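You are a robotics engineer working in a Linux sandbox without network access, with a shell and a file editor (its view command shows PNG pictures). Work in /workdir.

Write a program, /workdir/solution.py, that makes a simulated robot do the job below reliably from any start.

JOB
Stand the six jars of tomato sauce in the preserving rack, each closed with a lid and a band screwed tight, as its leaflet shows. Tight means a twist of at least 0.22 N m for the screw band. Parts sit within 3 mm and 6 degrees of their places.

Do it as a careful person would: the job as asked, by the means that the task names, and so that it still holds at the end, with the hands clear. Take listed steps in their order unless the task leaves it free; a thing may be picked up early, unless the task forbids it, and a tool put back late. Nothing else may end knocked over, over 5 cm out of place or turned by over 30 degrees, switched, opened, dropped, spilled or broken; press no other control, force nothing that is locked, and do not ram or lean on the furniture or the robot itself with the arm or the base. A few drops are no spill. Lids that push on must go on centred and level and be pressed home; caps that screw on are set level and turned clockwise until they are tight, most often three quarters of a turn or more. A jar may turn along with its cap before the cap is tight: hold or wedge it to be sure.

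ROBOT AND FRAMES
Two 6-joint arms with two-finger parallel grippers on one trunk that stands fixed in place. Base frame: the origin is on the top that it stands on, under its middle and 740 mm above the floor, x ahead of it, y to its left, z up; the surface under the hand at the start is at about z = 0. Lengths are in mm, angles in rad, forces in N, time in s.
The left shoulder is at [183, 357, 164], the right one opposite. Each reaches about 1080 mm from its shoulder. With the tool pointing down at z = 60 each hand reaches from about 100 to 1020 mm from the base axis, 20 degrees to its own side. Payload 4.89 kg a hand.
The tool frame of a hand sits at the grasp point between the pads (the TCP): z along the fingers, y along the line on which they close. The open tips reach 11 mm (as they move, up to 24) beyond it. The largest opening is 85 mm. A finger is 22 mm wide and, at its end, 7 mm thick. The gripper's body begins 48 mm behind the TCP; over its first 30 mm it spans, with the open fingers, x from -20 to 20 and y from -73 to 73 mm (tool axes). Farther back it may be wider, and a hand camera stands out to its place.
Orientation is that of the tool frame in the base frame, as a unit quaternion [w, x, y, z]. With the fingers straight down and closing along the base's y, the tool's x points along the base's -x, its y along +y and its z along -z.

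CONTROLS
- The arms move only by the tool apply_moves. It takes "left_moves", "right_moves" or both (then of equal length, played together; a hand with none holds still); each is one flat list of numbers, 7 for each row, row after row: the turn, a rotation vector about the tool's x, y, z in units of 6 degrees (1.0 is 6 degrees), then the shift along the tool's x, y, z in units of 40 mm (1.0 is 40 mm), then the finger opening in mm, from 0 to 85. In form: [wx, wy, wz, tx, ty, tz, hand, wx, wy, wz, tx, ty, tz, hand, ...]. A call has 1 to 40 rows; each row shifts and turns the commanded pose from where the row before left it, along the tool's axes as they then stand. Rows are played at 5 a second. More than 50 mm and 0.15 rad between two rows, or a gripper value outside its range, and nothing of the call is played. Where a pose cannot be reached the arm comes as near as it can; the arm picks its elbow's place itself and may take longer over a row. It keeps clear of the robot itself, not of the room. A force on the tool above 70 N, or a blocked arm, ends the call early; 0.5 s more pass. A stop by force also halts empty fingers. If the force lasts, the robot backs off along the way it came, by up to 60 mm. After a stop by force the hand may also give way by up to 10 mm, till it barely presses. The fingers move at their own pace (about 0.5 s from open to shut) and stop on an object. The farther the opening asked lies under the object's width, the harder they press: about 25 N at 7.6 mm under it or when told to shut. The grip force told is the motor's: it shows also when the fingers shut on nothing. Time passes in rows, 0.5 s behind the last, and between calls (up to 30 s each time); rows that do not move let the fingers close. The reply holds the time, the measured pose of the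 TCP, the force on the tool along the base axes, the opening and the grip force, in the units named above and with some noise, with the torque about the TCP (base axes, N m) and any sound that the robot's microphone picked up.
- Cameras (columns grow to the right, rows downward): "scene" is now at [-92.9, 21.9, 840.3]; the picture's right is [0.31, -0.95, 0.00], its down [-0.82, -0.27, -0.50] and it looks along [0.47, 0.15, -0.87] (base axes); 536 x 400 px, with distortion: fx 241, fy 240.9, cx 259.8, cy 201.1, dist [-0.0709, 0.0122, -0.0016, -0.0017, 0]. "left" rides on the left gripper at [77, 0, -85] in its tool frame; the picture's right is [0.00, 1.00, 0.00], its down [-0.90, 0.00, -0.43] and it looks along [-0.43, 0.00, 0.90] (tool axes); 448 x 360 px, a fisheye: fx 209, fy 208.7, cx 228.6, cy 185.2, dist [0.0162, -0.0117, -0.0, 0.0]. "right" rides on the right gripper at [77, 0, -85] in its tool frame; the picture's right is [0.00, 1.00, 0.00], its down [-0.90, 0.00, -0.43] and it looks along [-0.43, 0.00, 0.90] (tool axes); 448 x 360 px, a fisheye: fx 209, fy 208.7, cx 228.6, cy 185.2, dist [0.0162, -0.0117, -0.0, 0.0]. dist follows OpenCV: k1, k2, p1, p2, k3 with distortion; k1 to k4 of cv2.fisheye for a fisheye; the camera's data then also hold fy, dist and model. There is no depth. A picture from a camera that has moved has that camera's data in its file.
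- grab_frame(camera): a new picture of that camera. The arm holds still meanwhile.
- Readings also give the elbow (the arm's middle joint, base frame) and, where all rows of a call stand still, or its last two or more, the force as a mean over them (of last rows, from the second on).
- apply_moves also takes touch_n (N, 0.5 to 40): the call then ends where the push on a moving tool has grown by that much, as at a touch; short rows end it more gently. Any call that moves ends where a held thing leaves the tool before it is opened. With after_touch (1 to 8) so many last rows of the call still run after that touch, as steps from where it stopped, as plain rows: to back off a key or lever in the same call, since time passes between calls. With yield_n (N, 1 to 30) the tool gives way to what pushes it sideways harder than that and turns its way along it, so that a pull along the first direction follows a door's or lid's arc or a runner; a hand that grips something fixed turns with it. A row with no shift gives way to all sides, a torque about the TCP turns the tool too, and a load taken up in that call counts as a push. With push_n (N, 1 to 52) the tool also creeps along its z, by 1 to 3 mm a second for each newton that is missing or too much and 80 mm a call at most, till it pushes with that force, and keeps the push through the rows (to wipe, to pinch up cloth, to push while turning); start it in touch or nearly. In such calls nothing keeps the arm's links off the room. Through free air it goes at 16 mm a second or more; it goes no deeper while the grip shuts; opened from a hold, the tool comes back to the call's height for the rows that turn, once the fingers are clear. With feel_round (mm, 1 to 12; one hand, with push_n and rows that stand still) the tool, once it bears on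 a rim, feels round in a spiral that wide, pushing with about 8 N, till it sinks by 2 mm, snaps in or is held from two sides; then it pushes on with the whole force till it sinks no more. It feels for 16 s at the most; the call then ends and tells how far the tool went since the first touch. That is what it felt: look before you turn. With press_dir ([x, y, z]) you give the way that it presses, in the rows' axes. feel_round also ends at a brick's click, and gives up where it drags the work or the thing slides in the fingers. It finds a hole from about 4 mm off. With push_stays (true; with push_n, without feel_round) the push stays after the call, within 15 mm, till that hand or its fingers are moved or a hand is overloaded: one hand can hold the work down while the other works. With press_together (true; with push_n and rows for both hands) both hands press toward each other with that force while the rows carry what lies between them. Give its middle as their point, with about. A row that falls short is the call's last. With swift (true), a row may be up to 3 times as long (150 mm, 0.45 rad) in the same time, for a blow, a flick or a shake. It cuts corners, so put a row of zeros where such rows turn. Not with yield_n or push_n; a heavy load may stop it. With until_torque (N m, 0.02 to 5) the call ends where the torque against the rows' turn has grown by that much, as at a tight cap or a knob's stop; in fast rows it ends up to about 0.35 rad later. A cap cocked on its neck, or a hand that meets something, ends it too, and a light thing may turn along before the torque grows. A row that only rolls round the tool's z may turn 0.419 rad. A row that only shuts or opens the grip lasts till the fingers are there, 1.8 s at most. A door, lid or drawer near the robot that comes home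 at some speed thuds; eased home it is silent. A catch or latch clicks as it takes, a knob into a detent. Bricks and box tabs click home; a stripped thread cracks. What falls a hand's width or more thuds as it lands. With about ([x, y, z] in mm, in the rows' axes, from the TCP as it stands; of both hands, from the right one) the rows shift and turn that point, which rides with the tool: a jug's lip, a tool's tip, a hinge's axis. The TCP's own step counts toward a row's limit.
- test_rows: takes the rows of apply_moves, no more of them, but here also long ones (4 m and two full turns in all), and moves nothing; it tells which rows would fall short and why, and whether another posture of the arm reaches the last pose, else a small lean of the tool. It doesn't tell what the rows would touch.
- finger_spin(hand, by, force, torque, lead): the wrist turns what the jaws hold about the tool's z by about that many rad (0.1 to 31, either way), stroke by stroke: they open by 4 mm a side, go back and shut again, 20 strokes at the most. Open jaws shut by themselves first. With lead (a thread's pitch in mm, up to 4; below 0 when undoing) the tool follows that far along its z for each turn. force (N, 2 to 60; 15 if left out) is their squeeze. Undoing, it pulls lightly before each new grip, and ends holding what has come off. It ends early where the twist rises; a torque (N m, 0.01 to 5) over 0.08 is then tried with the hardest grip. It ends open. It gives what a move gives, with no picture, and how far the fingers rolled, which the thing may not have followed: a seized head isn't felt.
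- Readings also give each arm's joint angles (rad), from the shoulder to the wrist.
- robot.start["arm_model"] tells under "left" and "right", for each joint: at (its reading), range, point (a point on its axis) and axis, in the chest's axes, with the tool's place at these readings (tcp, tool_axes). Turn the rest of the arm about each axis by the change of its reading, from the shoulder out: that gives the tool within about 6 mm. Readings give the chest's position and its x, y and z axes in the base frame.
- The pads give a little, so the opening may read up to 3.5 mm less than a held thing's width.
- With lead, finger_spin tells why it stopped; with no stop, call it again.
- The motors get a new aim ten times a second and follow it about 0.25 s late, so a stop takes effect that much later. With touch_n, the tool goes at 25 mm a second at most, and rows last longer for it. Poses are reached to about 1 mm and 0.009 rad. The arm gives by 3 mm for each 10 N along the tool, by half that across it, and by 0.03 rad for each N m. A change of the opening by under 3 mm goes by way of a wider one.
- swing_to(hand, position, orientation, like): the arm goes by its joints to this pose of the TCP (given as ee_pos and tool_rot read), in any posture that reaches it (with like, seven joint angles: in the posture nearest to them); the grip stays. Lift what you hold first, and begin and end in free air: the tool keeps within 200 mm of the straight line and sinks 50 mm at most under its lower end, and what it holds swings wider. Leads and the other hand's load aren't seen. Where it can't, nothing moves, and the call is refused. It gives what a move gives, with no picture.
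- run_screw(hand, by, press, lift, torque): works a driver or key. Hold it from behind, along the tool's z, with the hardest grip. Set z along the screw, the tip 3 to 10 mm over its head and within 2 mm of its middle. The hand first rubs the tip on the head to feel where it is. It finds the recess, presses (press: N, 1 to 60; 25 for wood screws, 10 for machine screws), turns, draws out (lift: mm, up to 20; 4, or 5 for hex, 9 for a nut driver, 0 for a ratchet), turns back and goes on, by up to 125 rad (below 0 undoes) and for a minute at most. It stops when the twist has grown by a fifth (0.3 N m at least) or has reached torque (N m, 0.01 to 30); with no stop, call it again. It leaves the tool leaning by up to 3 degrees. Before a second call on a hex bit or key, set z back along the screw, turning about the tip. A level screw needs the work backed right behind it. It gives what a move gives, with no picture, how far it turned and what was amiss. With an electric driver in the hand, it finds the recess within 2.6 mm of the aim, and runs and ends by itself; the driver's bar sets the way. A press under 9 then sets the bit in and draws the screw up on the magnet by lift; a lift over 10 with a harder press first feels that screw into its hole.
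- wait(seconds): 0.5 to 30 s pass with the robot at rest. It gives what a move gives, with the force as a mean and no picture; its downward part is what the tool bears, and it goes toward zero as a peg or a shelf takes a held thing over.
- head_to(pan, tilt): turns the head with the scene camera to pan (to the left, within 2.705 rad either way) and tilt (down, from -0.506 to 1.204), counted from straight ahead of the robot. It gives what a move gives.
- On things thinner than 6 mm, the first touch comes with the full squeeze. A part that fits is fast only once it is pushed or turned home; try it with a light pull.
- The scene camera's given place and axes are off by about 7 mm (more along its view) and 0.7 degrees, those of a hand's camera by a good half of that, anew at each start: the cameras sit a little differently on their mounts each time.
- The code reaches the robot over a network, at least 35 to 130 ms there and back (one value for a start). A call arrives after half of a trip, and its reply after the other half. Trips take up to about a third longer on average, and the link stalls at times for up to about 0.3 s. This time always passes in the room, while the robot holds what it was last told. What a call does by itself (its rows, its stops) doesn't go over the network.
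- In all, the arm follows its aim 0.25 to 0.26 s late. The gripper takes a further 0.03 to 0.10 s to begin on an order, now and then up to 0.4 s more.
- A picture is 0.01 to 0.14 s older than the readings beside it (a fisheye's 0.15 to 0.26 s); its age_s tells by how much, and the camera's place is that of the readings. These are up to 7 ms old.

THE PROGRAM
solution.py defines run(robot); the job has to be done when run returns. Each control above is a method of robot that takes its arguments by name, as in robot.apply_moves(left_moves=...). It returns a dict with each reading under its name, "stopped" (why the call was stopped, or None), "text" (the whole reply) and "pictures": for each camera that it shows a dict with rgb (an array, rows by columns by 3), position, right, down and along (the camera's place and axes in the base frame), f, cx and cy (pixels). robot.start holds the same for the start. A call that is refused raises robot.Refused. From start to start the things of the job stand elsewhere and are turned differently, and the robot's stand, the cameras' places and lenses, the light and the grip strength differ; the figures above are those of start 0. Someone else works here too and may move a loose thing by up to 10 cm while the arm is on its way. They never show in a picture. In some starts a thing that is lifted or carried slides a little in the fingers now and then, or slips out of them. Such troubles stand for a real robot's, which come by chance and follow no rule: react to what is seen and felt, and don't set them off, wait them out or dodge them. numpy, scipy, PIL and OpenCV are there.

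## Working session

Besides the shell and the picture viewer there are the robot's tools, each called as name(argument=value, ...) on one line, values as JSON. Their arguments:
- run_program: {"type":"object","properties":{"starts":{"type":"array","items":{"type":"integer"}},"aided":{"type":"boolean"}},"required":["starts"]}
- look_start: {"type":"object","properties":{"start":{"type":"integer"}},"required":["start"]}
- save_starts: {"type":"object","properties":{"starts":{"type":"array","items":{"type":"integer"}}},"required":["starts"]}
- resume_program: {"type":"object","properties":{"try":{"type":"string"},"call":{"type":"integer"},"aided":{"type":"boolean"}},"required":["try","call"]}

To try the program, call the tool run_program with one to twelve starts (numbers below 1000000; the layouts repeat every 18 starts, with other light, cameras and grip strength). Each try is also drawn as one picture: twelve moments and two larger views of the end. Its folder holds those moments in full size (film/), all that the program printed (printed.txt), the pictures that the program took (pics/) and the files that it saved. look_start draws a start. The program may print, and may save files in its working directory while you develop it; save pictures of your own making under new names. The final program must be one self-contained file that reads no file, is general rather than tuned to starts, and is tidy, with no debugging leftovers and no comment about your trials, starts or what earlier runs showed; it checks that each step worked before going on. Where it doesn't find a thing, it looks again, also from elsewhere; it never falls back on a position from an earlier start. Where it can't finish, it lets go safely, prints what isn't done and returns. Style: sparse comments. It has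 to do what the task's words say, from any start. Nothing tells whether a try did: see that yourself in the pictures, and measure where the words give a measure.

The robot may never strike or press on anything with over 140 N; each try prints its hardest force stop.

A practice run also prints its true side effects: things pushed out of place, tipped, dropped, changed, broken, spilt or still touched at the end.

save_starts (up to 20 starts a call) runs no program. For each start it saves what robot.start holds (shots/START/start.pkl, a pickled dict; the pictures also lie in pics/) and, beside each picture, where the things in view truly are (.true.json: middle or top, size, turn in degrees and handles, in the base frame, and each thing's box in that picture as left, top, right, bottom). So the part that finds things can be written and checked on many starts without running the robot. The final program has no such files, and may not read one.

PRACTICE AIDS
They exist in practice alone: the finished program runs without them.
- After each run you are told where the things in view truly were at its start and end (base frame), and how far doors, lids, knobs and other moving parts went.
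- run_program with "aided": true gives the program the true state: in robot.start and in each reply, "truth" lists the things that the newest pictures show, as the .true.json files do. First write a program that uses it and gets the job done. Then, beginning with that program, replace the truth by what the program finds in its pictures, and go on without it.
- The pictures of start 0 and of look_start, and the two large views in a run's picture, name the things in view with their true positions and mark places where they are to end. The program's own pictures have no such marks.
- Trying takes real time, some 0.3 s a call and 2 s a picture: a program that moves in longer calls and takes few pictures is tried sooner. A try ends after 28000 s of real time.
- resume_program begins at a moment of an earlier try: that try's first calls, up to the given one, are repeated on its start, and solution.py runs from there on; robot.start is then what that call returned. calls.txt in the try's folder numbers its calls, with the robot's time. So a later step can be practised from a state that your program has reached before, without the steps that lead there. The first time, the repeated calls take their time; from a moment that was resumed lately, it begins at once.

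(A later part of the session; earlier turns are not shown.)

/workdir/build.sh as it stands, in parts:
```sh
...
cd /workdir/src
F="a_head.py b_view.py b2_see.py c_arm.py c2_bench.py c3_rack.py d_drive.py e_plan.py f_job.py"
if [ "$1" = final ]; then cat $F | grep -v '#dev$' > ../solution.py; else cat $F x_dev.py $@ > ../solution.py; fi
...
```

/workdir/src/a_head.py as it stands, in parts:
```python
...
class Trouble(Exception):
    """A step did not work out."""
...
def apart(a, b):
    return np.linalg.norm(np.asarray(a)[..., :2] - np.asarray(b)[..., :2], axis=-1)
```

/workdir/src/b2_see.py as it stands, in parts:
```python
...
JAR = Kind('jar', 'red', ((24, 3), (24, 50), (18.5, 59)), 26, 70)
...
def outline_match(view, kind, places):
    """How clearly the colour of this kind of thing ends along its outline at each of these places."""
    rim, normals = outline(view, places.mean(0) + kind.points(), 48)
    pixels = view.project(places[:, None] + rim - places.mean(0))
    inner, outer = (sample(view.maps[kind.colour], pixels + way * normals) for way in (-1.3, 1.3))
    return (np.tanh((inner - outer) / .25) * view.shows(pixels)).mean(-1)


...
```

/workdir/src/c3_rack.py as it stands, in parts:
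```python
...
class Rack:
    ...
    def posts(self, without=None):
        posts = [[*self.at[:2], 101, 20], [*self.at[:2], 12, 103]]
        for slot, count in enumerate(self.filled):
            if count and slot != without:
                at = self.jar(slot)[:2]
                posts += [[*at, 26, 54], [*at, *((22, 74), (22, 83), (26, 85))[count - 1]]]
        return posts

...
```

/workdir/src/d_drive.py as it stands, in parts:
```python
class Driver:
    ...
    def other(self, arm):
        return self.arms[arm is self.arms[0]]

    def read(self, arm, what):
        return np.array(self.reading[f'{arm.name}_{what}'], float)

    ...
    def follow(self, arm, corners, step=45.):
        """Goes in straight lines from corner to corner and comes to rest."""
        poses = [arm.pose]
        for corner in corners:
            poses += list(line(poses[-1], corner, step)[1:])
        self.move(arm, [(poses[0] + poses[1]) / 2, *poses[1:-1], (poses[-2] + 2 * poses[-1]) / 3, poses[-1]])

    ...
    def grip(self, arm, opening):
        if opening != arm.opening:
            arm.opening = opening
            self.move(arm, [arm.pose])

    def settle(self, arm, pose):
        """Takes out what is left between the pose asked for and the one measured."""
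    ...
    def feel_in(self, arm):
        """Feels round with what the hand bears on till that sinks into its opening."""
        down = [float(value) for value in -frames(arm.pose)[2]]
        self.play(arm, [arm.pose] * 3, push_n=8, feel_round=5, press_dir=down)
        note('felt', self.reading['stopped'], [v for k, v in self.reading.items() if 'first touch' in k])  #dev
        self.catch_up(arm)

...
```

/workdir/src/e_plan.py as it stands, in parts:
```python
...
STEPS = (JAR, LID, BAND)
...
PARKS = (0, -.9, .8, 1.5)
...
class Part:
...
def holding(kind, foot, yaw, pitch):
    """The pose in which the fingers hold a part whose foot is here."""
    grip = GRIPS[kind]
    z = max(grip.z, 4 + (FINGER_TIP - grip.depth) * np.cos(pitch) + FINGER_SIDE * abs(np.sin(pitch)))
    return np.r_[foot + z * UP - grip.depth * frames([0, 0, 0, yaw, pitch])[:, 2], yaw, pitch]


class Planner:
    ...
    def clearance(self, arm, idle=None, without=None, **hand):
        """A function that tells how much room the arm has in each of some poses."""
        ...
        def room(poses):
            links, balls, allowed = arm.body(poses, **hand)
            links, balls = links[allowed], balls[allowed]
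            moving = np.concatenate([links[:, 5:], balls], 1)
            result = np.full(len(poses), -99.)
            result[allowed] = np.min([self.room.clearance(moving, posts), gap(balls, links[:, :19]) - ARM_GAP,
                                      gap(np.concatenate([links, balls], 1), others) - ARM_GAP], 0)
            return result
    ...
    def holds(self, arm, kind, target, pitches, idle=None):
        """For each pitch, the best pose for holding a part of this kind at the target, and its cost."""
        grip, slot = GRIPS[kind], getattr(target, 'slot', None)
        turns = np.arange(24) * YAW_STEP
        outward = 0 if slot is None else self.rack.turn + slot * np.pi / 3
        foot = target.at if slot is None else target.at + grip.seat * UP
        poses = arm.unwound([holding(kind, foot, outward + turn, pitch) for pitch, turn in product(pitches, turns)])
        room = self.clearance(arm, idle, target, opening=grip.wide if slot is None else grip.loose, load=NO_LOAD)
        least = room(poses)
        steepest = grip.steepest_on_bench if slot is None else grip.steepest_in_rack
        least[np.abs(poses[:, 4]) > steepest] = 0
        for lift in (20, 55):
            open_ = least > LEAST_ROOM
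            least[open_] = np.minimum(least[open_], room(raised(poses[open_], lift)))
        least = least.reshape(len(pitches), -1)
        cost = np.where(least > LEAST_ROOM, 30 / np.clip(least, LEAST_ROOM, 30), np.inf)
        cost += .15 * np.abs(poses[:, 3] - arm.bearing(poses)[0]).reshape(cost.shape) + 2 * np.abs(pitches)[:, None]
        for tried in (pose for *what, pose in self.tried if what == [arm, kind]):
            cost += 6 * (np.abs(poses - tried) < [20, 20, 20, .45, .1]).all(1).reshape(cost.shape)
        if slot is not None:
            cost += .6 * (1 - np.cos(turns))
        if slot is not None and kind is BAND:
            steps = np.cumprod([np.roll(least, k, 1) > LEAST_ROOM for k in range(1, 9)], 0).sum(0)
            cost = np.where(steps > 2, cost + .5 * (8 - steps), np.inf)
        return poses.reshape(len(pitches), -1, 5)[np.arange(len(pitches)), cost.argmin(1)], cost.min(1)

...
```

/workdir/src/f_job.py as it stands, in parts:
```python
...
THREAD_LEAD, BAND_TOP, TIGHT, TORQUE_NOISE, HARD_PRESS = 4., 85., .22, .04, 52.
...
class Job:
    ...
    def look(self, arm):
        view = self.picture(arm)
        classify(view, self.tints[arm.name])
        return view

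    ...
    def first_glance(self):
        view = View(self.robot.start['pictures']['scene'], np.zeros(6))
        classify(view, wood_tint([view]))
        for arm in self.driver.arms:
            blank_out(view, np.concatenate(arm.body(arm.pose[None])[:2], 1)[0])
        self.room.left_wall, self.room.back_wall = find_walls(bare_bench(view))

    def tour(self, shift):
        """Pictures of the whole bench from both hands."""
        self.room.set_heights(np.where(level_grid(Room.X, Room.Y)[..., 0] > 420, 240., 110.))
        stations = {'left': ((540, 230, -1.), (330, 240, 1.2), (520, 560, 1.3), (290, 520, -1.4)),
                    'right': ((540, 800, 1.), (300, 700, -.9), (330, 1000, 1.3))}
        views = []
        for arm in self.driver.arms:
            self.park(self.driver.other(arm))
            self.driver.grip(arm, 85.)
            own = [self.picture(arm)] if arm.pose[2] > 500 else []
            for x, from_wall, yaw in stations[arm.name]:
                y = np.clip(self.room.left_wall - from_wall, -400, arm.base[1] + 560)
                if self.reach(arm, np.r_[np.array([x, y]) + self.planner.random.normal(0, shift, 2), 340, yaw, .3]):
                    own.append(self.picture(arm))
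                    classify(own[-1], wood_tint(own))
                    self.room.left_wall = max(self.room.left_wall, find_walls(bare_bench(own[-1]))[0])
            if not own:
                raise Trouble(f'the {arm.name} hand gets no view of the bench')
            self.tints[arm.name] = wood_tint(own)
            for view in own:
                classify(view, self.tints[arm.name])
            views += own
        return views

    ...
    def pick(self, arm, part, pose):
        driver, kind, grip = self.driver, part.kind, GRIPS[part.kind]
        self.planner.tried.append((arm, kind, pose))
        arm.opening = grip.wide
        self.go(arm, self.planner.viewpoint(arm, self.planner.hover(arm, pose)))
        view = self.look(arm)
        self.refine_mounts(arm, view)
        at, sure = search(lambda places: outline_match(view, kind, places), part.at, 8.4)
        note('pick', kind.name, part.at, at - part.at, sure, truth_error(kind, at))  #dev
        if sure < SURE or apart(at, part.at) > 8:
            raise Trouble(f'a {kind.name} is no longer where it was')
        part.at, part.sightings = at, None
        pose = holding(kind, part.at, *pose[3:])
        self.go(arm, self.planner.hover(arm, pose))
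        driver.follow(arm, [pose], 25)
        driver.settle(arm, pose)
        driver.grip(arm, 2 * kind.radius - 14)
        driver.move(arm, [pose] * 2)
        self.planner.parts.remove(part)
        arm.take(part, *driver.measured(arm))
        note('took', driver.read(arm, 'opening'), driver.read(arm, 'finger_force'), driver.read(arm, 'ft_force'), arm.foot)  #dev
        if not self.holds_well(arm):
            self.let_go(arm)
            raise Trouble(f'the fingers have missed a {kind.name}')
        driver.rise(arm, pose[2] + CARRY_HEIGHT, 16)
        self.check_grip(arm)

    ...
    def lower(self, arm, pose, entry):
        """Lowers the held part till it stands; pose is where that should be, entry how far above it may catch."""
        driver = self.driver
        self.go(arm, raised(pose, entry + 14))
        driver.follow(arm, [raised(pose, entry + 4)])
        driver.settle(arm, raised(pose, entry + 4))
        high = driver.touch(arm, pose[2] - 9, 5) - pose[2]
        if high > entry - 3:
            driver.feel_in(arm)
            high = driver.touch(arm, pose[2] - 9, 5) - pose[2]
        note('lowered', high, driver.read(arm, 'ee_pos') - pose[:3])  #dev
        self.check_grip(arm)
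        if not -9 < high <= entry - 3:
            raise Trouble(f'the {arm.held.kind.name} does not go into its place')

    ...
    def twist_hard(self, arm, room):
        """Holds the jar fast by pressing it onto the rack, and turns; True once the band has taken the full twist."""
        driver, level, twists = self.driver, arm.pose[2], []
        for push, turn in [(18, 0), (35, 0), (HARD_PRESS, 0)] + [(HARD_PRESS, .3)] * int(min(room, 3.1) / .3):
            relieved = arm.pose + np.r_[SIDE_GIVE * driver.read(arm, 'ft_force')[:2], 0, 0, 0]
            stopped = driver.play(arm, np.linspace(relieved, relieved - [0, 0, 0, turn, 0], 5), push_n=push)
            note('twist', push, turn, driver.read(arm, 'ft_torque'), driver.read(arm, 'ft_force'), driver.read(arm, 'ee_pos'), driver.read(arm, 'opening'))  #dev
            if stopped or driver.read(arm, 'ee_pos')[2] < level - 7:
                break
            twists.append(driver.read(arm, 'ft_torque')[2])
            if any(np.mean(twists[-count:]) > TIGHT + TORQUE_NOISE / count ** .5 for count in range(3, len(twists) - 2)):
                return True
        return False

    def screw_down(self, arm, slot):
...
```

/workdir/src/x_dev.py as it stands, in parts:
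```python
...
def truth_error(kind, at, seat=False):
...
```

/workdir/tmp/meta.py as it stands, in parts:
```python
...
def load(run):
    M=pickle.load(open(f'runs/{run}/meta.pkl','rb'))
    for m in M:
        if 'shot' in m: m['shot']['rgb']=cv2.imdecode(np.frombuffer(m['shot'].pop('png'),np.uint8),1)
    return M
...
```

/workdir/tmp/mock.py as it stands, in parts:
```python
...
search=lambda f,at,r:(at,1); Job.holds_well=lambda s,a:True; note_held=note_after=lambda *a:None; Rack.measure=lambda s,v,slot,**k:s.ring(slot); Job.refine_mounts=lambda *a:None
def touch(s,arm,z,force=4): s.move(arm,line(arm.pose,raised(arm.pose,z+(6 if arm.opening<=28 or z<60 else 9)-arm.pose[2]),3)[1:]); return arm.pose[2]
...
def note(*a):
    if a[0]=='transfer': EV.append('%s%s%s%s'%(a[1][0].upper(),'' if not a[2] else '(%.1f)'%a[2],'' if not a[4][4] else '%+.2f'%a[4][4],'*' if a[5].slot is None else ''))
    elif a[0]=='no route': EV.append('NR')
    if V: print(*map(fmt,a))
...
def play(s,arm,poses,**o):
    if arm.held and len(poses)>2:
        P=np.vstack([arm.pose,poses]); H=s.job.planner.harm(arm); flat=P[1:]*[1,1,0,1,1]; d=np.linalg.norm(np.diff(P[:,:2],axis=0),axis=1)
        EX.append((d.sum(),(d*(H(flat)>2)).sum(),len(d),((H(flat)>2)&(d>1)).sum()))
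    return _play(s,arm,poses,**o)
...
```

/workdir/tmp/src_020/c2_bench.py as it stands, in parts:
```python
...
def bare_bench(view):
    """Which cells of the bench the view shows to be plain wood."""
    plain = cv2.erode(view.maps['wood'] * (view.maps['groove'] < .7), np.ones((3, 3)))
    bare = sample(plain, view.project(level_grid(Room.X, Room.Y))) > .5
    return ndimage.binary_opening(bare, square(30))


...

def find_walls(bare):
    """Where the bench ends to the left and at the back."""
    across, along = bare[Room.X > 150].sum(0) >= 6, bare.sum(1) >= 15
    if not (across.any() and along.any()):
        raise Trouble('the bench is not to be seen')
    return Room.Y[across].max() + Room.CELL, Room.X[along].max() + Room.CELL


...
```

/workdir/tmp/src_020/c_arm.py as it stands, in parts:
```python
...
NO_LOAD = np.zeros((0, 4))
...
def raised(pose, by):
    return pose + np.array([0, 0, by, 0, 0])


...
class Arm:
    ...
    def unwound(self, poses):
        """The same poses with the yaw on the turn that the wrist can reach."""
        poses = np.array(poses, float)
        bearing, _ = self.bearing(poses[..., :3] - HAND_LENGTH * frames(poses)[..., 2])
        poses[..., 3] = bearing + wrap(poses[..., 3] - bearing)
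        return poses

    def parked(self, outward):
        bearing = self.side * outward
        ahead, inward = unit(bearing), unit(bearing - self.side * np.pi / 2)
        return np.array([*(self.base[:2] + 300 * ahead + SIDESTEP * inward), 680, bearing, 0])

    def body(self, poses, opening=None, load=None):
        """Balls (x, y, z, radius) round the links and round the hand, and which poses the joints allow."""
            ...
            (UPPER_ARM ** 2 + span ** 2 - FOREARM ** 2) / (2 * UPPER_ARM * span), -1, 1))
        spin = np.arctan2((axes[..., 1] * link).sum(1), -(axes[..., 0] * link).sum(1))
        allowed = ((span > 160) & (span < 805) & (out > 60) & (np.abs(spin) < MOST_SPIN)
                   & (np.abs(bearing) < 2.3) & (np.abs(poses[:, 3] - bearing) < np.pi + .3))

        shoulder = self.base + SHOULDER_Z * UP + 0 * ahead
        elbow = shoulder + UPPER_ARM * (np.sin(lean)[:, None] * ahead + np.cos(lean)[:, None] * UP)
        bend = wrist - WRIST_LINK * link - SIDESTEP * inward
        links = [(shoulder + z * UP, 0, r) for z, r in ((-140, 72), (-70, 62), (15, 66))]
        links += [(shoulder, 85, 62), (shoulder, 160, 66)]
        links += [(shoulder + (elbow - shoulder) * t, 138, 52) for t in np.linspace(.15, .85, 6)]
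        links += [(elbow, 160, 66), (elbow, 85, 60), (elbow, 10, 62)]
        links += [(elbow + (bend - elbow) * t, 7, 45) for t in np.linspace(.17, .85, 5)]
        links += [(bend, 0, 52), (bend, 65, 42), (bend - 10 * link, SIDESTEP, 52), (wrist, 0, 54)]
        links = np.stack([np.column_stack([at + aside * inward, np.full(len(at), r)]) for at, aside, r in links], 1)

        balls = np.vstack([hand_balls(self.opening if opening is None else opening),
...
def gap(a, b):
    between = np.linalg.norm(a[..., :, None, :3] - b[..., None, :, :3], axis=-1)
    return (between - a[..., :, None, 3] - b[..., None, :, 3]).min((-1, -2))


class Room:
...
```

```bash
cd /workdir && cat > tmp/t12.py <<'E'
import sys; sys.path.insert(0,'tmp'); import pk; from pk import *; from t8 import rk
M=load('022_start21'); m=M[18]
class R: start=pickle.load(open('shots/3/start.pkl','rb'))
j=Job(R); P=j.planner; P.rack=rk(m); K={k.name:k for k in STEPS}; P.parts=[Part(K[k],a) for k,a in m['parts']]
P.room.left_wall,P.room.back_wall=600,740
jar=[p for p in P.parts if p.kind is JAR][0]; jar.at=np.array([68,298,0.])
for arm in j.driver.arms:
  for park in PARKS+(-1.3,):
    idle=P.idle(arm,park)
    if idle is None: continue
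    for pitch in (-.45,-.65,-.8,-.9,.65,.95):
        poses=arm.unwound([holding(JAR,jar.at,y,pitch) for y in np.arange(48)*np.pi/24])
        links,balls,ok=arm.body(poses,opening=70,load=NO_LOAD); others=np.concatenate(j.driver.other(arm).body(idle[None])[:2],1)
        mv=np.concatenate([links[:,5:],balls],1)
        T=np.array([P.room.clearance(mv,P.posts(jar)),gap(balls,links[:,:19]),gap(np.concatenate([links,balls],1),others)]).T
        g=ok&(T[:,0]>3)&(T[:,1:].min(1)>24)
        if g.any(): print(arm.name,park,pitch,*[f'{p[3]:.2f}:{t[0]:.0f}/{t[1]:.0f}/{t[2]:.0f}' for p,t in zip(poses[g],T[g])])
E
python3 tmp/t12.py; cat runs/021_start21/log.txt | cut -c1-220 | head -50
```

```text
left 0 -0.65 1.57:6/47/294 1.70:12/47/296 1.83:17/42/302 1.96:22/37/310 2.09:26/32/322 2.23:32/26/336
left 0 -0.8 1.05:41/28/294 1.18:42/32/280 1.31:40/37/269 1.44:46/42/263 1.57:59/47/261 1.70:67/47/264 1.83:70/42/271 1.96:72/37/282 2.09:73/32/297
left 0 -0.9 1.05:36/28/279 1.18:25/33/263 1.31:24/38/251 1.44:31/43/244 1.57:36/48/242 1.70:44/48/245 1.83:57/43/253 1.96:76/38/266
left 0 0.65 -1.57:6/30/294
left 0 0.95 -2.09:30/28/272 -1.96:18/33/255 -1.83:16/38/243 -1.70:23/43/235 -1.57:24/48/233 -1.44:32/48/236 -1.31:48/43/245 -1.18:68/38/259 -1.05:92/33/277 -0.92:102/28/298
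left -0.9 -0.65 1.57:6/47/372 1.70:12/47/379 1.83:17/42/389 1.96:22/37/399 2.09:26/32/400 2.23:32/26/402
left -0.9 -0.8 1.05:41/28/347 1.18:42/32/339 1.31:40/37/335 1.44:46/42/336 1.57:59/47/341 1.70:67/47/349 1.83:70/42/362 1.96:72/37/378 2.09:73/32/390
left -0.9 -0.9 1.05:36/28/330 1.18:25/33/321 1.31:24/38/316 1.44:31/43/317 1.57:36/48/322 1.70:44/48/333 1.83:57/43/347 1.96:76/38/365
left -0.9 0.65 -1.57:6/30/372
left -0.9 0.95 -2.09:30/28/322 -1.96:18/33/312 -1.83:16/38/308 -1.70:23/43/308 -1.57:24/48/314 -1.44:32/48/325 -1.31:48/43/340 -1.18:68/38/349 -1.05:92/33/340 -0.92:102/28/333
left 0.8 -0.65 1.57:6/47/354 1.70:12/47/351 1.83:17/42/351 1.96:22/37/355 2.09:26/32/362 2.23:32/26/373
left 0.8 -0.8 1.05:41/28/374 1.18:42/32/357 1.31:40/37/342 1.44:46/42/330 1.57:59/47/322 1.70:67/47/318 1.83:70/42/319 1.96:72/37/324 2.09:73/32/333
left 0.8 -0.9 1.05:36/28/363 1.18:25/33/343 1.31:24/38/326 1.44:31/43/312 1.57:36/48/304 1.70:44/48/299 1.83:57/43/300 1.96:76/38/306
left 0.8 0.65 -1.57:6/30/354
left 0.8 0.95 -2.09:30/28/358 -1.96:18/33/337 -1.83:16/38/319 -1.70:23/43/305 -1.57:24/48/295 -1.44:32/48/291 -1.31:48/43/292 -1.18:68/38/298 -1.05:92/33/309 -0.92:102/28/324
left 1.5 -0.65 1.57:6/47/449 1.70:12/47/451 1.83:17/42/456 1.96:22/37/459 2.09:26/32/465 2.23:32/26/474
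left 1.5 -0.8 1.05:41/28/448 1.18:42/32/435 1.31:40/37/426 1.44:46/42/420 1.57:59/47/418 1.70:67/47/420 1.83:70/42/424 1.96:72/37/428 2.09:73/32/436
left 1.5 -0.9 1.05:36/28/434 1.18:25/33/419 1.31:24/38/408 1.44:31/43/402 1.57:36/48/400 1.70:44/48/403 1.83:57/43/406 1.96:76/38/410
left 1.5 0.65 -1.57:6/30/449
left 1.5 0.95 -2.09:30/28/428 -1.96:18/33/412 -1.83:16/38/401 -1.70:23/43/394 -1.57:24/48/392 -1.44:32/48/395 -1.31:48/43/398 -1.18:68/38/402 -1.05:92/33/411 -0.92:102/28/424
left -1.3 -0.65 1.57:6/47/410 1.70:12/47/409 1.83:17/42/410 1.96:22/37/413 2.09:26/32/418 2.23:32/26/419
left -1.3 -0.8 1.05:41/28/406 1.18:42/32/399 1.31:40/37/396 1.44:46/42/397 1.57:59/47/398 1.70:67/47/399 1.83:70/42/395 1.96:72/37/384 2.09:73/32/374
left -1.3 -0.9 1.05:36/28/389 1.18:25/33/381 1.31:24/38/377 1.44:31/43/379 1.57:36/48/382 1.70:44/48/370 1.83:57/43/359 1.96:76/38/349
left -1.3 0.65 -1.57:6/30/410
left -1.3 0.95 -2.09:30/28/381 -1.96:18/33/373 -1.83:16/38/369 -1.70:23/43/371 -1.57:24/48/363 -1.44:32/48/352 -1.31:48/43/342 -1.18:68/38/333 -1.05:92/33/326 -0.92:102/28/319
right -0.9 -0.45 1.57:26/115/24 1.70:35/117/25 1.83:44/119/26 1.96:49/122/26 2.09:47/124/26 2.23:44/126/26
right -0.9 -0.65 1.83:6/114/42 1.96:18/117/37 2.09:32/121/32 2.23:37/125/27
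right -0.9 -0.8 2.09:9/118/32 2.23:29/122/28
right -0.9 -0.9 2.09:6/114/33 2.23:10/120/28
right -1.3 -0.45 1.05:18/109/27 1.18:16/110/31 1.31:17/111/36 1.44:20/113/41 1.57:26/115/45 1.70:35/117/45 1.83:44/119/41 1.96:49/122/36 2.09:47/124/31 2.23:44/126/27
right -1.3 -0.65 1.83:6/114/42 1.96:18/117/37 2.09:32/121/32 2.23:37/125/27
right -1.3 -0.8 2.09:9/118/32 2.23:29/122/28
right -1.3 -0.9 2.09:6/114/33 2.23:10/120/28
right -1.3 0.65 -1.31:6/114/33 -1.18:18/117/33 -1.05:32/121/32 -0.92:37/125/27
[ 1.39700000e+02  1.00500000e+02  6.79200000e+02 -9.00451977e-01
 -8.70675424e-04] [ 69.5        293.1        118.3          2.09992966  -0.64647903]
-0.65 1.34 True gap 22 1 [('right hand would fall short', 'row 1 (row 1: the arm would meet the other arm; short by 15.0 mm and 0.192 rad; no clear posture rea')]
-0.65 1.60 True gap 37 1 []
-0.65 1.86 True gap 41 1 []
-0.65 2.12 True gap 31 1 [('right hand would fall short', "row 1 (row 1: the arm would meet the robot's body; short by 23.0 mm and 0.0 rad; no clear posture re")]
-0.65 2.38 True gap 22 1 [('right hand would fall short', "row 1 (row 1: the arm would meet the robot's body; short by 27.0 mm and 0.122 rad; no clear posture ")]
-0.45 1.34 True gap 15 1 [('right hand would fall short', 'row 1 (row 1: the arm would meet the other arm; short by 29.0 mm and 0.384 rad; no clear posture rea')]
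-0.45 1.60 True gap 26 1 []
-0.45 1.86 True gap 26 1 []
-0.45 2.12 True gap 27 1 [('right hand would fall short', "row 1 (row 1: the arm would meet the robot's body; short by 24.0 mm and 0.087 rad; no clear posture ")]
-0.45 2.38 True gap 21 1 [('right hand would fall short', "row 1 (row 1: the arm would meet the robot's body; short by 26.0 mm and 0.157 rad; no clear posture ")]
right hand would fall short: row 1 (row 1: the arm would meet the robot's body; short by 26.0 mm and 0.157 rad; no clear posture reaches the last pose from here)
```

```bash
cd /workdir && cat > tmp/ed.py <<'E'
def sub(f,a,b):
    s=open('src/'+f).read(); assert s.count(a)==1,(f,a,s.count(a)); open('src/'+f,'w').write(s.replace(a,b))
def cut(f,a,b,new):
    s=open('src/'+f).read(); i=s.index(a); j=s.index(b,i); open('src/'+f,'w').write(s[:i]+new+s[j:])
E
cat > tmp/t13.py <<'E'
import sys; sys.path.insert(0,'tmp'); import pk; from pk import *
class R: start=pickle.load(open('shots/3/start.pkl','rb'))
j=Job(R); L,arm=j.driver.arms; o=np.concatenate(L.body(L.parked(-.9)[None])[:2],1)[0]
for p in (-.65,-.45):
  for y in (1.34,1.6,1.86,2.12,2.38):
    pose=holding(JAR,np.array([68,298,0.]),y,p); b=np.concatenate(arm.body(pose[None],opening=70)[:2],1)[0]
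    G=np.linalg.norm(b[:,None,:3]-o[None,:,:3],axis=-1)-b[:,None,3]-o[None,:,3]
    print(p,y,G.min(0)[:7].round(),G.argmin(0)[:5])
E
python3 tmp/t13.py; grep -c "left the tool" runs/022_start27/log.txt; grep -B1 -A1 "left the tool" runs/022_start27/log.txt | cut -c1-130 | head -12
```

```text
-0.65 1.34 [ 38.  52.  65.  33.  22.  71. 101.] [37 37 27 40 40]
-0.65 1.6 [ 48.  61.  66.  41.  36.  83. 117.] [37 37 27 27 40]
-0.65 1.86 [ 41.  55.  65.  45.  51.  87. 124.] [31 31 27 27 40]
-0.65 2.12 [ 31.  45.  63.  47.  65.  91. 127.] [31 31 27 27 39]
-0.65 2.38 [ 22.  37.  60.  47.  73.  94. 129.] [31 31 27 27 27]
-0.45 1.34 [37. 52. 45. 20. 14. 54. 66.] [37 37 27 40 40]
-0.45 1.6 [47. 61. 45. 25. 26. 65. 85.] [37 27 27 27 40]
-0.45 1.86 [ 40.  55.  45.  26.  39.  74. 101.] [31 31 27 27 40]
-0.45 2.12 [ 30.  45.  44.  26.  53.  75. 110.] [31 31 27 27 40]
-0.45 2.38 [ 21.  33.  44.  26.  55.  76. 113.] [31 33 27 27 27]
6
523 c413 p37 twist 52 0.3 [0.05 0.26 0.20] [-4.50 5.40 51.40] [320.90 -31.10 106.90] 30
524 c414 p37 STOPPED stopped in row 3 (left hand): the held thing left the tool; the commanded pose is now the measured one
526 c415 p37 transfer left 0 5.2 [335.53 388.41 34.00 0.26 0.00] Place(at=array([350.05, 101.19,   0.  ]), slot=1)
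--
602 c471 p41 twist 52 0.3 [-0.05 0.19 0.34] [-1.30 0.60 54.00] [348.50 102.20 107.80] 29.9
603 c472 p41 STOPPED stopped in row 3 (left hand): the held thing left the tool; the commanded pose is now the measured one
605 c473 p41 transfer left 0 5.28 [524.46 -237.44 34.00 -0.79 0.00] Place(at=array([399.94,  57.65,   0.  ]), slot=0)
--
688 c534 p46 twist 52 0.3 [0.10 0.31 0.25] [-3.90 -0.30 54.10] [400.80 58.30 107.90] 29.5
688 c535 p46 STOPPED stopped in row 3 (left hand): the held thing left the tool; the commanded pose is now the measured one
690 c536 p46 transfer left -0.9 6.25 [102.09 -253.51 34.00 -1.57 0.00] Place(at=array([270.11,  15.15,   0.  ]), slot=3)
--
```

```bash
cd /workdir && python3 - <<'E'
import sys; sys.path.insert(0,'tmp'); from ed import *
sub('c_arm.py','((-140, 72),','((-140, 78),')
cut('c2_bench.py','def find_walls(','    if not (across','''def find_walls(bare, least=20):
    """Where the bench ends to the left and at the back; it takes so many cells in a line to count as bench."""
    across, along = bare[Room.X > 150].sum(0) >= least, bare.sum(1) >= 20
''')
sub('f_job.py','''        self.room.left_wall, self.room.back_wall = find_walls(bare_bench(view))
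''','''        left_wall, self.room.back_wall = find_walls(bare_bench(view), 10)
        self.room.left_wall = max(left_wall, self.driver.arms[0].base[1] + 100)
''')
sub('f_job.py','''                    self.room.left_wall = max(self.room.left_wall, find_walls(bare_bench(own[-1]))[0])
''','''                    self.room.left_wall = max(self.room.left_wall, find_walls(bare_bench(own[-1]))[0])
''')
sub('e_plan.py','cost += 6 * (np.abs(poses - tried)','cost += 10 * (np.abs(poses - tried)')
sub('f_job.py','''        driver.follow(arm, [pose], 25)
        driver.settle(arm, pose)
''','''        driver.follow(arm, [raised(pose, kind.height - grip.z + 17)], 25)
        view = self.look(arm)
        at, sure = search(lambda places: outline_match(view, kind, places), part.at, 8.4)
        note('last', kind.name, at - part.at, sure, truth_error(kind, at))  #dev
        if sure < .15 or apart(at, part.at) > 8:
            raise Trouble(f'a {kind.name} is no longer between the fingers')
        driver.follow(arm, [pose], 15)
        driver.settle(arm, pose)
''')
sub('f_job.py','''        high = driver.touch(arm, pose[2] - 9, 5) - pose[2]
        if high > entry - 3:
            driver.feel_in(arm)
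''','''        high = driver.touch(arm, pose[2] - 9, 5) - pose[2]
        if high > entry - 3:
            high = driver.touch(arm, pose[2] - 9, 14) - pose[2]
        if high > entry - 3:
            driver.feel_in(arm)
''')
sub('f_job.py','''                return True
        return False
''','''                break
        driver.play(arm, [arm.pose] * 3, push_n=8)
        return tight
''')
sub('f_job.py','''            if any(np.mean(twists[-count:]) > TIGHT + TORQUE_NOISE / count ** .5 for count in range(3, len(twists) - 2)):
''','''            tight = any(np.mean(twists[-n:]) > TIGHT + TORQUE_NOISE / n ** .5 for n in range(3, len(twists) - 2))
            if tight:
''')
sub('f_job.py','driver, level, twists = self.driver, arm.pose[2], []','driver, level, twists, tight = self.driver, arm.pose[2], [], False')
E
./build.sh && (timeout 550 python3 tmp/mock.py 3,6 2>&1 | cut -c1-220); ls tmp/world*
```

```text
All six jars stand in the rack, closed and tight.
3 563s cpu 17 [6936. 1269.  767.   74.] R R L L+0.25 L+0.65 L-0.90* L L L L R R+0.25 R+0.25 R R R R L(-0.9) L+0.25* L
All six jars stand in the rack, closed and tight.
6 554s cpu 15 [6723. 1461.  728.   77.] R R R R R L+0.65 L L L R R R+0.25 R R R L L+0.25* L L+0.45* L
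tmp/world_011_start0.pkl
tmp/world_011_start2.pkl
tmp/world_011_start5.pkl
tmp/world_012_start1.pkl
tmp/world_012_start10.pkl
tmp/world_012_start11.pkl
tmp/world_012_start13.pkl
tmp/world_012_start14.pkl
tmp/world_012_start16.pkl
tmp/world_012_start17.pkl
tmp/world_012_start3.pkl
tmp/world_012_start6.pkl
tmp/world_012_start7.pkl
tmp/world_012_start8.pkl
tmp/world_012_start9.pkl
```

run_program(starts=[39,48,37,40,41,42], aided=true)

```text
start 39: the program ran to its end; ended at 967 s after 762 calls; force stops 0; side effects: none; picture: runs/024_start39/film.png
truly, at the start (base frame, mm): preserving rack middle [305.0, -11.0, 52.0], turned -100.0 degrees; sauce jar middle [144.0, 168.0, 35.0], turned 156.0 degrees; jar lid middle [76.0, -97.0, 8.0], turned 150.0 degrees; sauce jar middle [68.0, 298.0, 35.0], turned 46.0 degrees; jar lid middle [278.0, -182.0, 8.0], turned -116.0 degrees; sauce jar middle [435.0, 444.0, 35.0], turned -115.0 degrees; jar lid middle [368.0, -167.0, 8.0], turned -84.0 degrees; sauce jar middle [155.0, 285.0, 35.0], turned -17.0 degrees; jar lid middle [78.0, -204.0, 8.0], turned 165.0 degrees; sauce jar middle [414.0, 179.0, 35.0], turned 8.0 degrees; jar lid middle [271.0, -364.0, 8.0], turned -54.0 degrees; sauce jar middle [444.0, 265.0, 35.0], turned -174.0 degrees; jar lid middle [358.0, -241.0, 8.0], turned -105.0 degrees; screw band middle [270.0, 419.0, 11.0], turned -149.0 degrees; screw band middle [309.0, 222.0, 11.0], turned -176.0 degrees; screw band middle [533.0, 281.0, 11.0], turned 132.0 degrees
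truly, at the end (base frame, mm): preserving rack middle [306.0, -10.0, 52.0], turned -100.0 degrees; sauce jar middle [253.0, 33.0, 39.0], turned -22.0 degrees; jar lid middle [242.0, -32.0, 75.0], turned 90.0 degrees; sauce jar middle [241.0, -32.0, 39.0], turned -149.0 degrees; jar lid middle [293.0, -78.0, 75.0], turned 134.0 degrees; sauce jar middle [293.0, -78.0, 39.0], turned 74.0 degrees; jar lid middle [357.0, -53.0, 75.0], turned 155.0 degrees; sauce jar middle [357.0, -53.0, 39.0], turned -152.0 degrees; jar lid middle [252.0, 34.0, 75.0], turned 91.0 degrees; sauce jar middle [318.0, 58.0, 39.0], turned -16.0 degrees; jar lid middle [319.0, 58.0, 75.0], turned -47.0 degrees; sauce jar middle [369.0, 11.0, 39.0], turned 73.0 degrees; jar lid middle [369.0, 12.0, 75.0], turned -85.0 degrees; screw band middle [253.0, 33.0, 74.0], turned 107.0 degrees; screw band middle [318.0, 58.0, 74.0], turned 21.0 degrees; screw band middle [369.0, 11.0, 74.0], turned -6.0 degrees
All six jars stand in the rack, closed and tight.

start 48: the program ran to its end; ended at 1083 s after 853 calls; force stops 1, the hardest at 84 N; side effects: none; picture: runs/024_start48/film.png
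truly, at the start (base frame, mm): preserving rack middle [311.0, 36.0, 52.0], turned -99.0 degrees; sauce jar middle [218.0, 204.0, 35.0], turned -65.0 degrees; jar lid middle [234.0, -331.0, 8.0], turned 46.0 degrees; sauce jar middle [85.0, 271.0, 35.0], turned 145.0 degrees; jar lid middle [147.0, -130.0, 8.0], turned 154.0 degrees; sauce jar middle [415.0, 401.0, 35.0], turned 134.0 degrees; jar lid middle [299.0, -117.0, 8.0], turned -92.0 degrees; sauce jar middle [299.0, 498.0, 35.0], turned 177.0 degrees; jar lid middle [567.0, -244.0, 8.0], turned 129.0 degrees; sauce jar middle [324.0, 217.0, 35.0], turned 157.0 degrees; jar lid middle [274.0, -257.0, 8.0], turned -80.0 degrees; sauce jar middle [399.0, 298.0, 35.0], turned 81.0 degrees; jar lid middle [529.0, -172.0, 8.0], turned 84.0 degrees; screw band middle [257.0, 337.0, 11.0], turned 12.0 degrees; screw band middle [97.0, 218.0, 11.0], turned -65.0 degrees; screw band middle [435.0, 492.0, 11.0], turned -37.0 degrees
truly, at the end (base frame, mm): preserving rack middle [313.0, 37.0, 52.0], turned -100.0 degrees; sauce jar middle [260.0, 79.0, 39.0], turned -68.0 degrees; jar lid middle [323.0, 104.0, 75.0], turned -37.0 degrees; sauce jar middle [250.0, 13.0, 39.0], turned 19.0 degrees; jar lid middle [250.0, 13.0, 75.0], turned -162.0 degrees; sauce jar middle [302.0, -29.0, 39.0], turned -102.0 degrees; jar lid middle [302.0, -30.0, 75.0], turned 122.0 degrees; sauce jar middle [364.0, -7.0, 39.0], turned 40.0 degrees; jar lid middle [377.0, 61.0, 75.0], turned 114.0 degrees; sauce jar middle [323.0, 104.0, 39.0], turned 59.0 degrees; jar lid middle [259.0, 79.0, 75.0], turned -107.0 degrees; sauce jar middle [376.0, 60.0, 39.0], turned -86.0 degrees; jar lid middle [364.0, -7.0, 75.0], turned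 9.0 degrees; screw band middle [250.0, 13.0, 74.0], turned -134.0 degrees; screw band middle [260.0, 79.0, 74.0], turned 135.0 degrees; screw band middle [323.0, 104.0, 74.0], turned 93.0 degrees
the fingers have missed a lid; looking again
All six jars stand in the rack, closed and tight.

start 37: the program ran to its end; ended at 1092 s after 809 calls; force stops 0; side effects: cn band2 is still touched; picture: runs/024_start37/film.png
truly, at the start (base frame, mm): preserving rack middle [187.0, 215.0, 52.0], turned 35.0 degrees; sauce jar middle [275.0, 441.0, 35.0], turned -90.0 degrees; jar lid middle [381.0, 239.0, 8.0], turned -155.0 degrees; sauce jar middle [322.0, 559.0, 35.0], turned -32.0 degrees; jar lid middle [399.0, -145.0, 8.0], turned -96.0 degrees; sauce jar middle [407.0, 97.0, 35.0], turned 10.0 degrees; jar lid middle [499.0, 106.0, 8.0], turned -156.0 degrees; sauce jar middle [231.0, 606.0, 35.0], turned 178.0 degrees; jar lid middle [281.0, 5.0, 8.0], turned -54.0 degrees; sauce jar middle [224.0, 520.0, 35.0], turned -114.0 degrees; jar lid middle [501.0, 246.0, 8.0], turned 6.0 degrees; sauce jar middle [618.0, 557.0, 35.0], turned -8.0 degrees; jar lid middle [405.0, 19.0, 8.0], turned -38.0 degrees; screw band middle [411.0, 341.0, 11.0], turned 154.0 degrees; screw band middle [371.0, 668.0, 11.0], turned -47.0 degrees; screw band middle [519.0, 545.0, 11.0], turned -123.0 degrees
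truly, at the end (base frame, mm): preserving rack middle [200.0, 221.0, 51.0], turned 31.0 degrees; sauce jar middle [195.0, 287.0, 42.0], turned 112.0 degrees; jar lid middle [260.0, 187.0, 75.0], turned 114.0 degrees; sauce jar middle [261.0, 188.0, 39.0], turned -178.0 degrees; jar lid middle [139.0, 253.0, 75.0], turned 160.0 degrees; sauce jar middle [257.0, 257.0, 39.0], turned -90.0 degrees; jar lid middle [189.0, 284.0, 78.0], turned -172.0 degrees; sauce jar middle [143.0, 186.0, 39.0], turned -133.0 degrees; jar lid middle [202.0, 155.0, 75.0], turned 125.0 degrees; sauce jar middle [140.0, 253.0, 39.0], turned 113.0 degrees; jar lid middle [257.0, 256.0, 75.0], turned -49.0 degrees; sauce jar middle [201.0, 155.0, 39.0], turned 66.0 degrees; jar lid middle [143.0, 186.0, 75.0], turned 132.0 degrees; screw band middle [257.0, 257.0, 74.0], turned 30.0 degrees; screw band middle [371.0, 668.0, 11.0], turned -47.0 degrees; screw band middle [189.0, 285.0, 77.0], turned 5.0 degrees
the left arm was stopped: stopped in row 1 (left hand): the held thing left the tool; the commanded pose is now the measured one; looking again
the left arm was stopped: stopped in row 10 (left hand): the arm was blocked (upper arm on something outside); the commanded pose is now the measured one; looking again
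the left arm was stopped: stopped in row 12 (left hand): the arm was blocked (upper arm on something outside); the commanded pose is now the measured one; looking again
the left arm was stopped: stopped in row 16 (left hand): the arm was blocked (upper arm on something outside); the commanded pose is now the measured one; looking again
the left arm was stopped: stopped in row 5 (left hand): the arm was blocked (upper arm on something outside); the commanded pose is now the measured one; looking again
the left arm was stopped: stopped in row 2 (left hand): the arm was blocked (upper arm on something outside); the commanded pose is now the measured one; looking again
the left arm was stopped: stopped in row 2 (left hand): the arm was blocked (upper arm on something outside); the commanded pose is now the measured one; looking again
the left arm was stopped: stopped in row 2 (left hand): the arm was blocked (upper arm on something outside); the commanded pose is now the measured one; looking again
Giving up: no further step succeeds
Giving up: the left arm was stopped: stopped in row 2 (left hand): the arm was blocked (upper arm on something outside); the commanded pose is now the measured one
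Not done: 1 bands not fitted, 1 bands not tight

start 40: the program ran to its end; ended at 1122 s after 810 calls; force stops 0; side effects: none; picture: runs/024_start40/film.png
truly, at the start (base frame, mm): preserving rack middle [272.0, 79.0, 52.0], turned -95.0 degrees; sauce jar middle [216.0, 250.0, 35.0], turned -67.0 degrees; jar lid middle [469.0, -209.0, 8.0], turned -90.0 degrees; sauce jar middle [346.0, 256.0, 35.0], turned -59.0 degrees; jar lid middle [233.0, -76.0, 8.0], turned -55.0 degrees; sauce jar middle [428.0, 223.0, 35.0], turned 3.0 degrees; jar lid middle [308.0, -74.0, 8.0], turned 108.0 degrees; sauce jar middle [310.0, 386.0, 35.0], turned -173.0 degrees; jar lid middle [127.0, -200.0, 8.0], turned 149.0 degrees; sauce jar middle [504.0, 383.0, 35.0], turned 103.0 degrees; jar lid middle [296.0, -270.0, 8.0], turned 111.0 degrees; sauce jar middle [422.0, 338.0, 35.0], turned -77.0 degrees; jar lid middle [420.0, -91.0, 8.0], turned 154.0 degrees; screw band middle [213.0, 434.0, 11.0], turned 104.0 degrees; screw band middle [106.0, 278.0, 11.0], turned 102.0 degrees; screw band middle [340.0, 510.0, 11.0], turned -39.0 degrees
truly, at the end (base frame, mm): preserving rack middle [274.0, 80.0, 52.0], turned -96.0 degrees; sauce jar middle [219.0, 118.0, 39.0], turned -107.0 degrees; jar lid middle [334.0, 110.0, 75.0], turned -117.0 degrees; sauce jar middle [280.0, 149.0, 39.0], turned -69.0 degrees; jar lid middle [211.0, 50.0, 75.0], turned 62.0 degrees; sauce jar middle [335.0, 109.0, 39.0], turned -98.0 degrees; jar lid middle [266.0, 11.0, 75.0], turned 3.0 degrees; sauce jar middle [211.0, 50.0, 39.0], turned -59.0 degrees; jar lid middle [280.0, 148.0, 75.0], turned 35.0 degrees; sauce jar middle [266.0, 12.0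, 39.0], turned -18.0 degrees; jar lid middle [218.0, 118.0, 75.0], turned 155.0 degrees; sauce jar middle [328.0, 40.0, 39.0], turned 103.0 degrees; jar lid middle [328.0, 39.0, 75.0], turned 78.0 degrees; screw band middle [266.0, 12.0, 74.0], turned 70.0 degrees; screw band middle [219.0, 118.0, 74.0], turned 58.0 degrees; screw band middle [280.0, 149.0, 74.0], turned 139.0 degrees
All six jars stand in the rack, closed and tight.

start 41: the program ran to its end; ended at 1053 s after 766 calls; force stops 0; side effects: none; picture: runs/024_start41/film.png
truly, at the start (base frame, mm): preserving rack middle [376.0, 443.0, 52.0], turned -86.0 degrees; sauce jar middle [188.0, 532.0, 35.0], turned -80.0 degrees; jar lid middle [78.0, 253.0, 8.0], turned 29.0 degrees; sauce jar middle [298.0, 625.0, 35.0], turned -125.0 degrees; jar lid middle [317.0, 295.0, 8.0], turned -97.0 degrees; sauce jar middle [545.0, 742.0, 35.0], turned 115.0 degrees; jar lid middle [433.0, 215.0, 8.0], turned -7.0 degrees; sauce jar middle [130.0, 710.0, 35.0], turned -162.0 degrees; jar lid middle [261.0, 220.0, 8.0], turned -106.0 degrees; sauce jar middle [259.0, 789.0, 35.0], turned -164.0 degrees; jar lid middle [269.0, 107.0, 8.0], turned 137.0 degrees; sauce jar middle [395.0, 599.0, 35.0], turned -168.0 degrees; jar lid middle [112.0, 85.0, 8.0], turned -2.0 degrees; screw band middle [265.0, 892.0, 11.0], turned 57.0 degrees; screw band middle [390.0, 921.0, 11.0], turned 104.0 degrees; screw band middle [475.0, 829.0, 11.0], turned -161.0 degrees
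truly, at the end (base frame, mm): preserving rack middle [378.0, 443.0, 52.0], turned -87.0 degrees; sauce jar middle [381.0, 376.0, 39.0], turned 118.0 degrees; jar lid middle [435.0, 479.0, 75.0], turned 130.0 degrees; sauce jar middle [438.0, 411.0, 39.0], turned 92.0 degrees; jar lid middle [382.0, 376.0, 75.0], turned 73.0 degrees; sauce jar middle [435.0, 480.0, 39.0], turned 16.0 degrees; jar lid middle [439.0, 411.0, 75.0], turned -30.0 degrees; sauce jar middle [316.0, 473.0, 39.0], turned 135.0 degrees; jar lid middle [319.0, 406.0, 75.0], turned 8.0 degrees; sauce jar middle [320.0, 406.0, 39.0], turned -49.0 degrees; jar lid middle [316.0, 474.0, 75.0], turned 118.0 degrees; sauce jar middle [373.0, 510.0, 39.0], turned 18.0 degrees; jar lid middle [372.0, 510.0, 75.0], turned -102.0 degrees; screw band middle [316.0, 473.0, 74.0], turned -179.0 degrees; screw band middle [381.0, 376.0, 74.0], turned -138.0 degrees; screw band middle [373.0, 510.0, 74.0], turned -149.0 degrees
All six jars stand in the rack, closed and tight.

start 42: the program ran to its end; ended at 1296 s after 965 calls; force stops 0; side effects: none; picture: runs/024_start42/film.png
truly, at the start (base frame, mm): preserving rack middle [383.0, -65.0, 52.0], turned -94.0 degrees; sauce jar middle [345.0, 209.0, 35.0], turned 89.0 degrees; jar lid middle [91.0, -135.0, 8.0], turned -121.0 degrees; sauce jar middle [259.0, 87.0, 35.0], turned -5.0 degrees; jar lid middle [527.0, -386.0, 8.0], turned -69.0 degrees; sauce jar middle [136.0, 238.0, 35.0], turned 139.0 degrees; jar lid middle [400.0, -217.0, 8.0], turned -102.0 degrees; sauce jar middle [141.0, 138.0, 35.0], turned -83.0 degrees; jar lid middle [147.0, -240.0, 8.0], turned -30.0 degrees; sauce jar middle [438.0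, 276.0, 35.0], turned 93.0 degrees; jar lid middle [454.0, -293.0, 8.0], turned -21.0 degrees; sauce jar middle [443.0, 120.0, 35.0], turned 68.0 degrees; jar lid middle [352.0, -368.0, 8.0], turned -133.0 degrees; screw band middle [247.0, 385.0, 11.0], turned -88.0 degrees; screw band middle [227.0, 208.0, 11.0], turned 7.0 degrees; screw band middle [586.0, 299.0, 11.0], turned -124.0 degrees
truly, at the end (base frame, mm): preserving rack middle [383.0, -65.0, 52.0], turned -94.0 degrees; sauce jar middle [443.0, -35.0, 39.0], turned -47.0 degrees; jar lid middle [326.0, -27.0, 75.0], turned -174.0 degrees; sauce jar middle [326.0, -28.0, 39.0], turned 32.0 degrees; jar lid middle [443.0, -35.0, 75.0], turned -117.0 degrees; sauce jar middle [440.0, -101.0, 39.0], turned 76.0 degrees; jar lid middle [378.0, -133.0, 75.0], turned 139.0 degrees; sauce jar middle [322.0, -93.0, 39.0], turned 126.0 degrees; jar lid middle [387.0, 5.0, 76.0], turned -122.0 degrees; sauce jar middle [378.0, -133.0, 39.0], turned -114.0 degrees; jar lid middle [440.0, -101.0, 75.0], turned -54.0 degrees; sauce jar middle [387.0, 4.0, 39.0], turned 83.0 degrees; jar lid middle [322.0, -93.0, 75.0], turned 46.0 degrees; screw band middle [440.0, -101.0, 74.0], turned 7.0 degrees; screw band middle [326.0, -28.0, 74.0], turned -144.0 degrees; screw band middle [443.0, -35.0, 74.0], turned 46.0 degrees
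a jar is no longer between the fingers; looking again
a band is not where it was put; looking again
a band is not where it was put; looking again
a band is not where it was put; looking again
a band is not where it was put; looking again
a band is not where it was put; looking again
Giving up: no further step succeeds
Not done: 1 bands not tight
```

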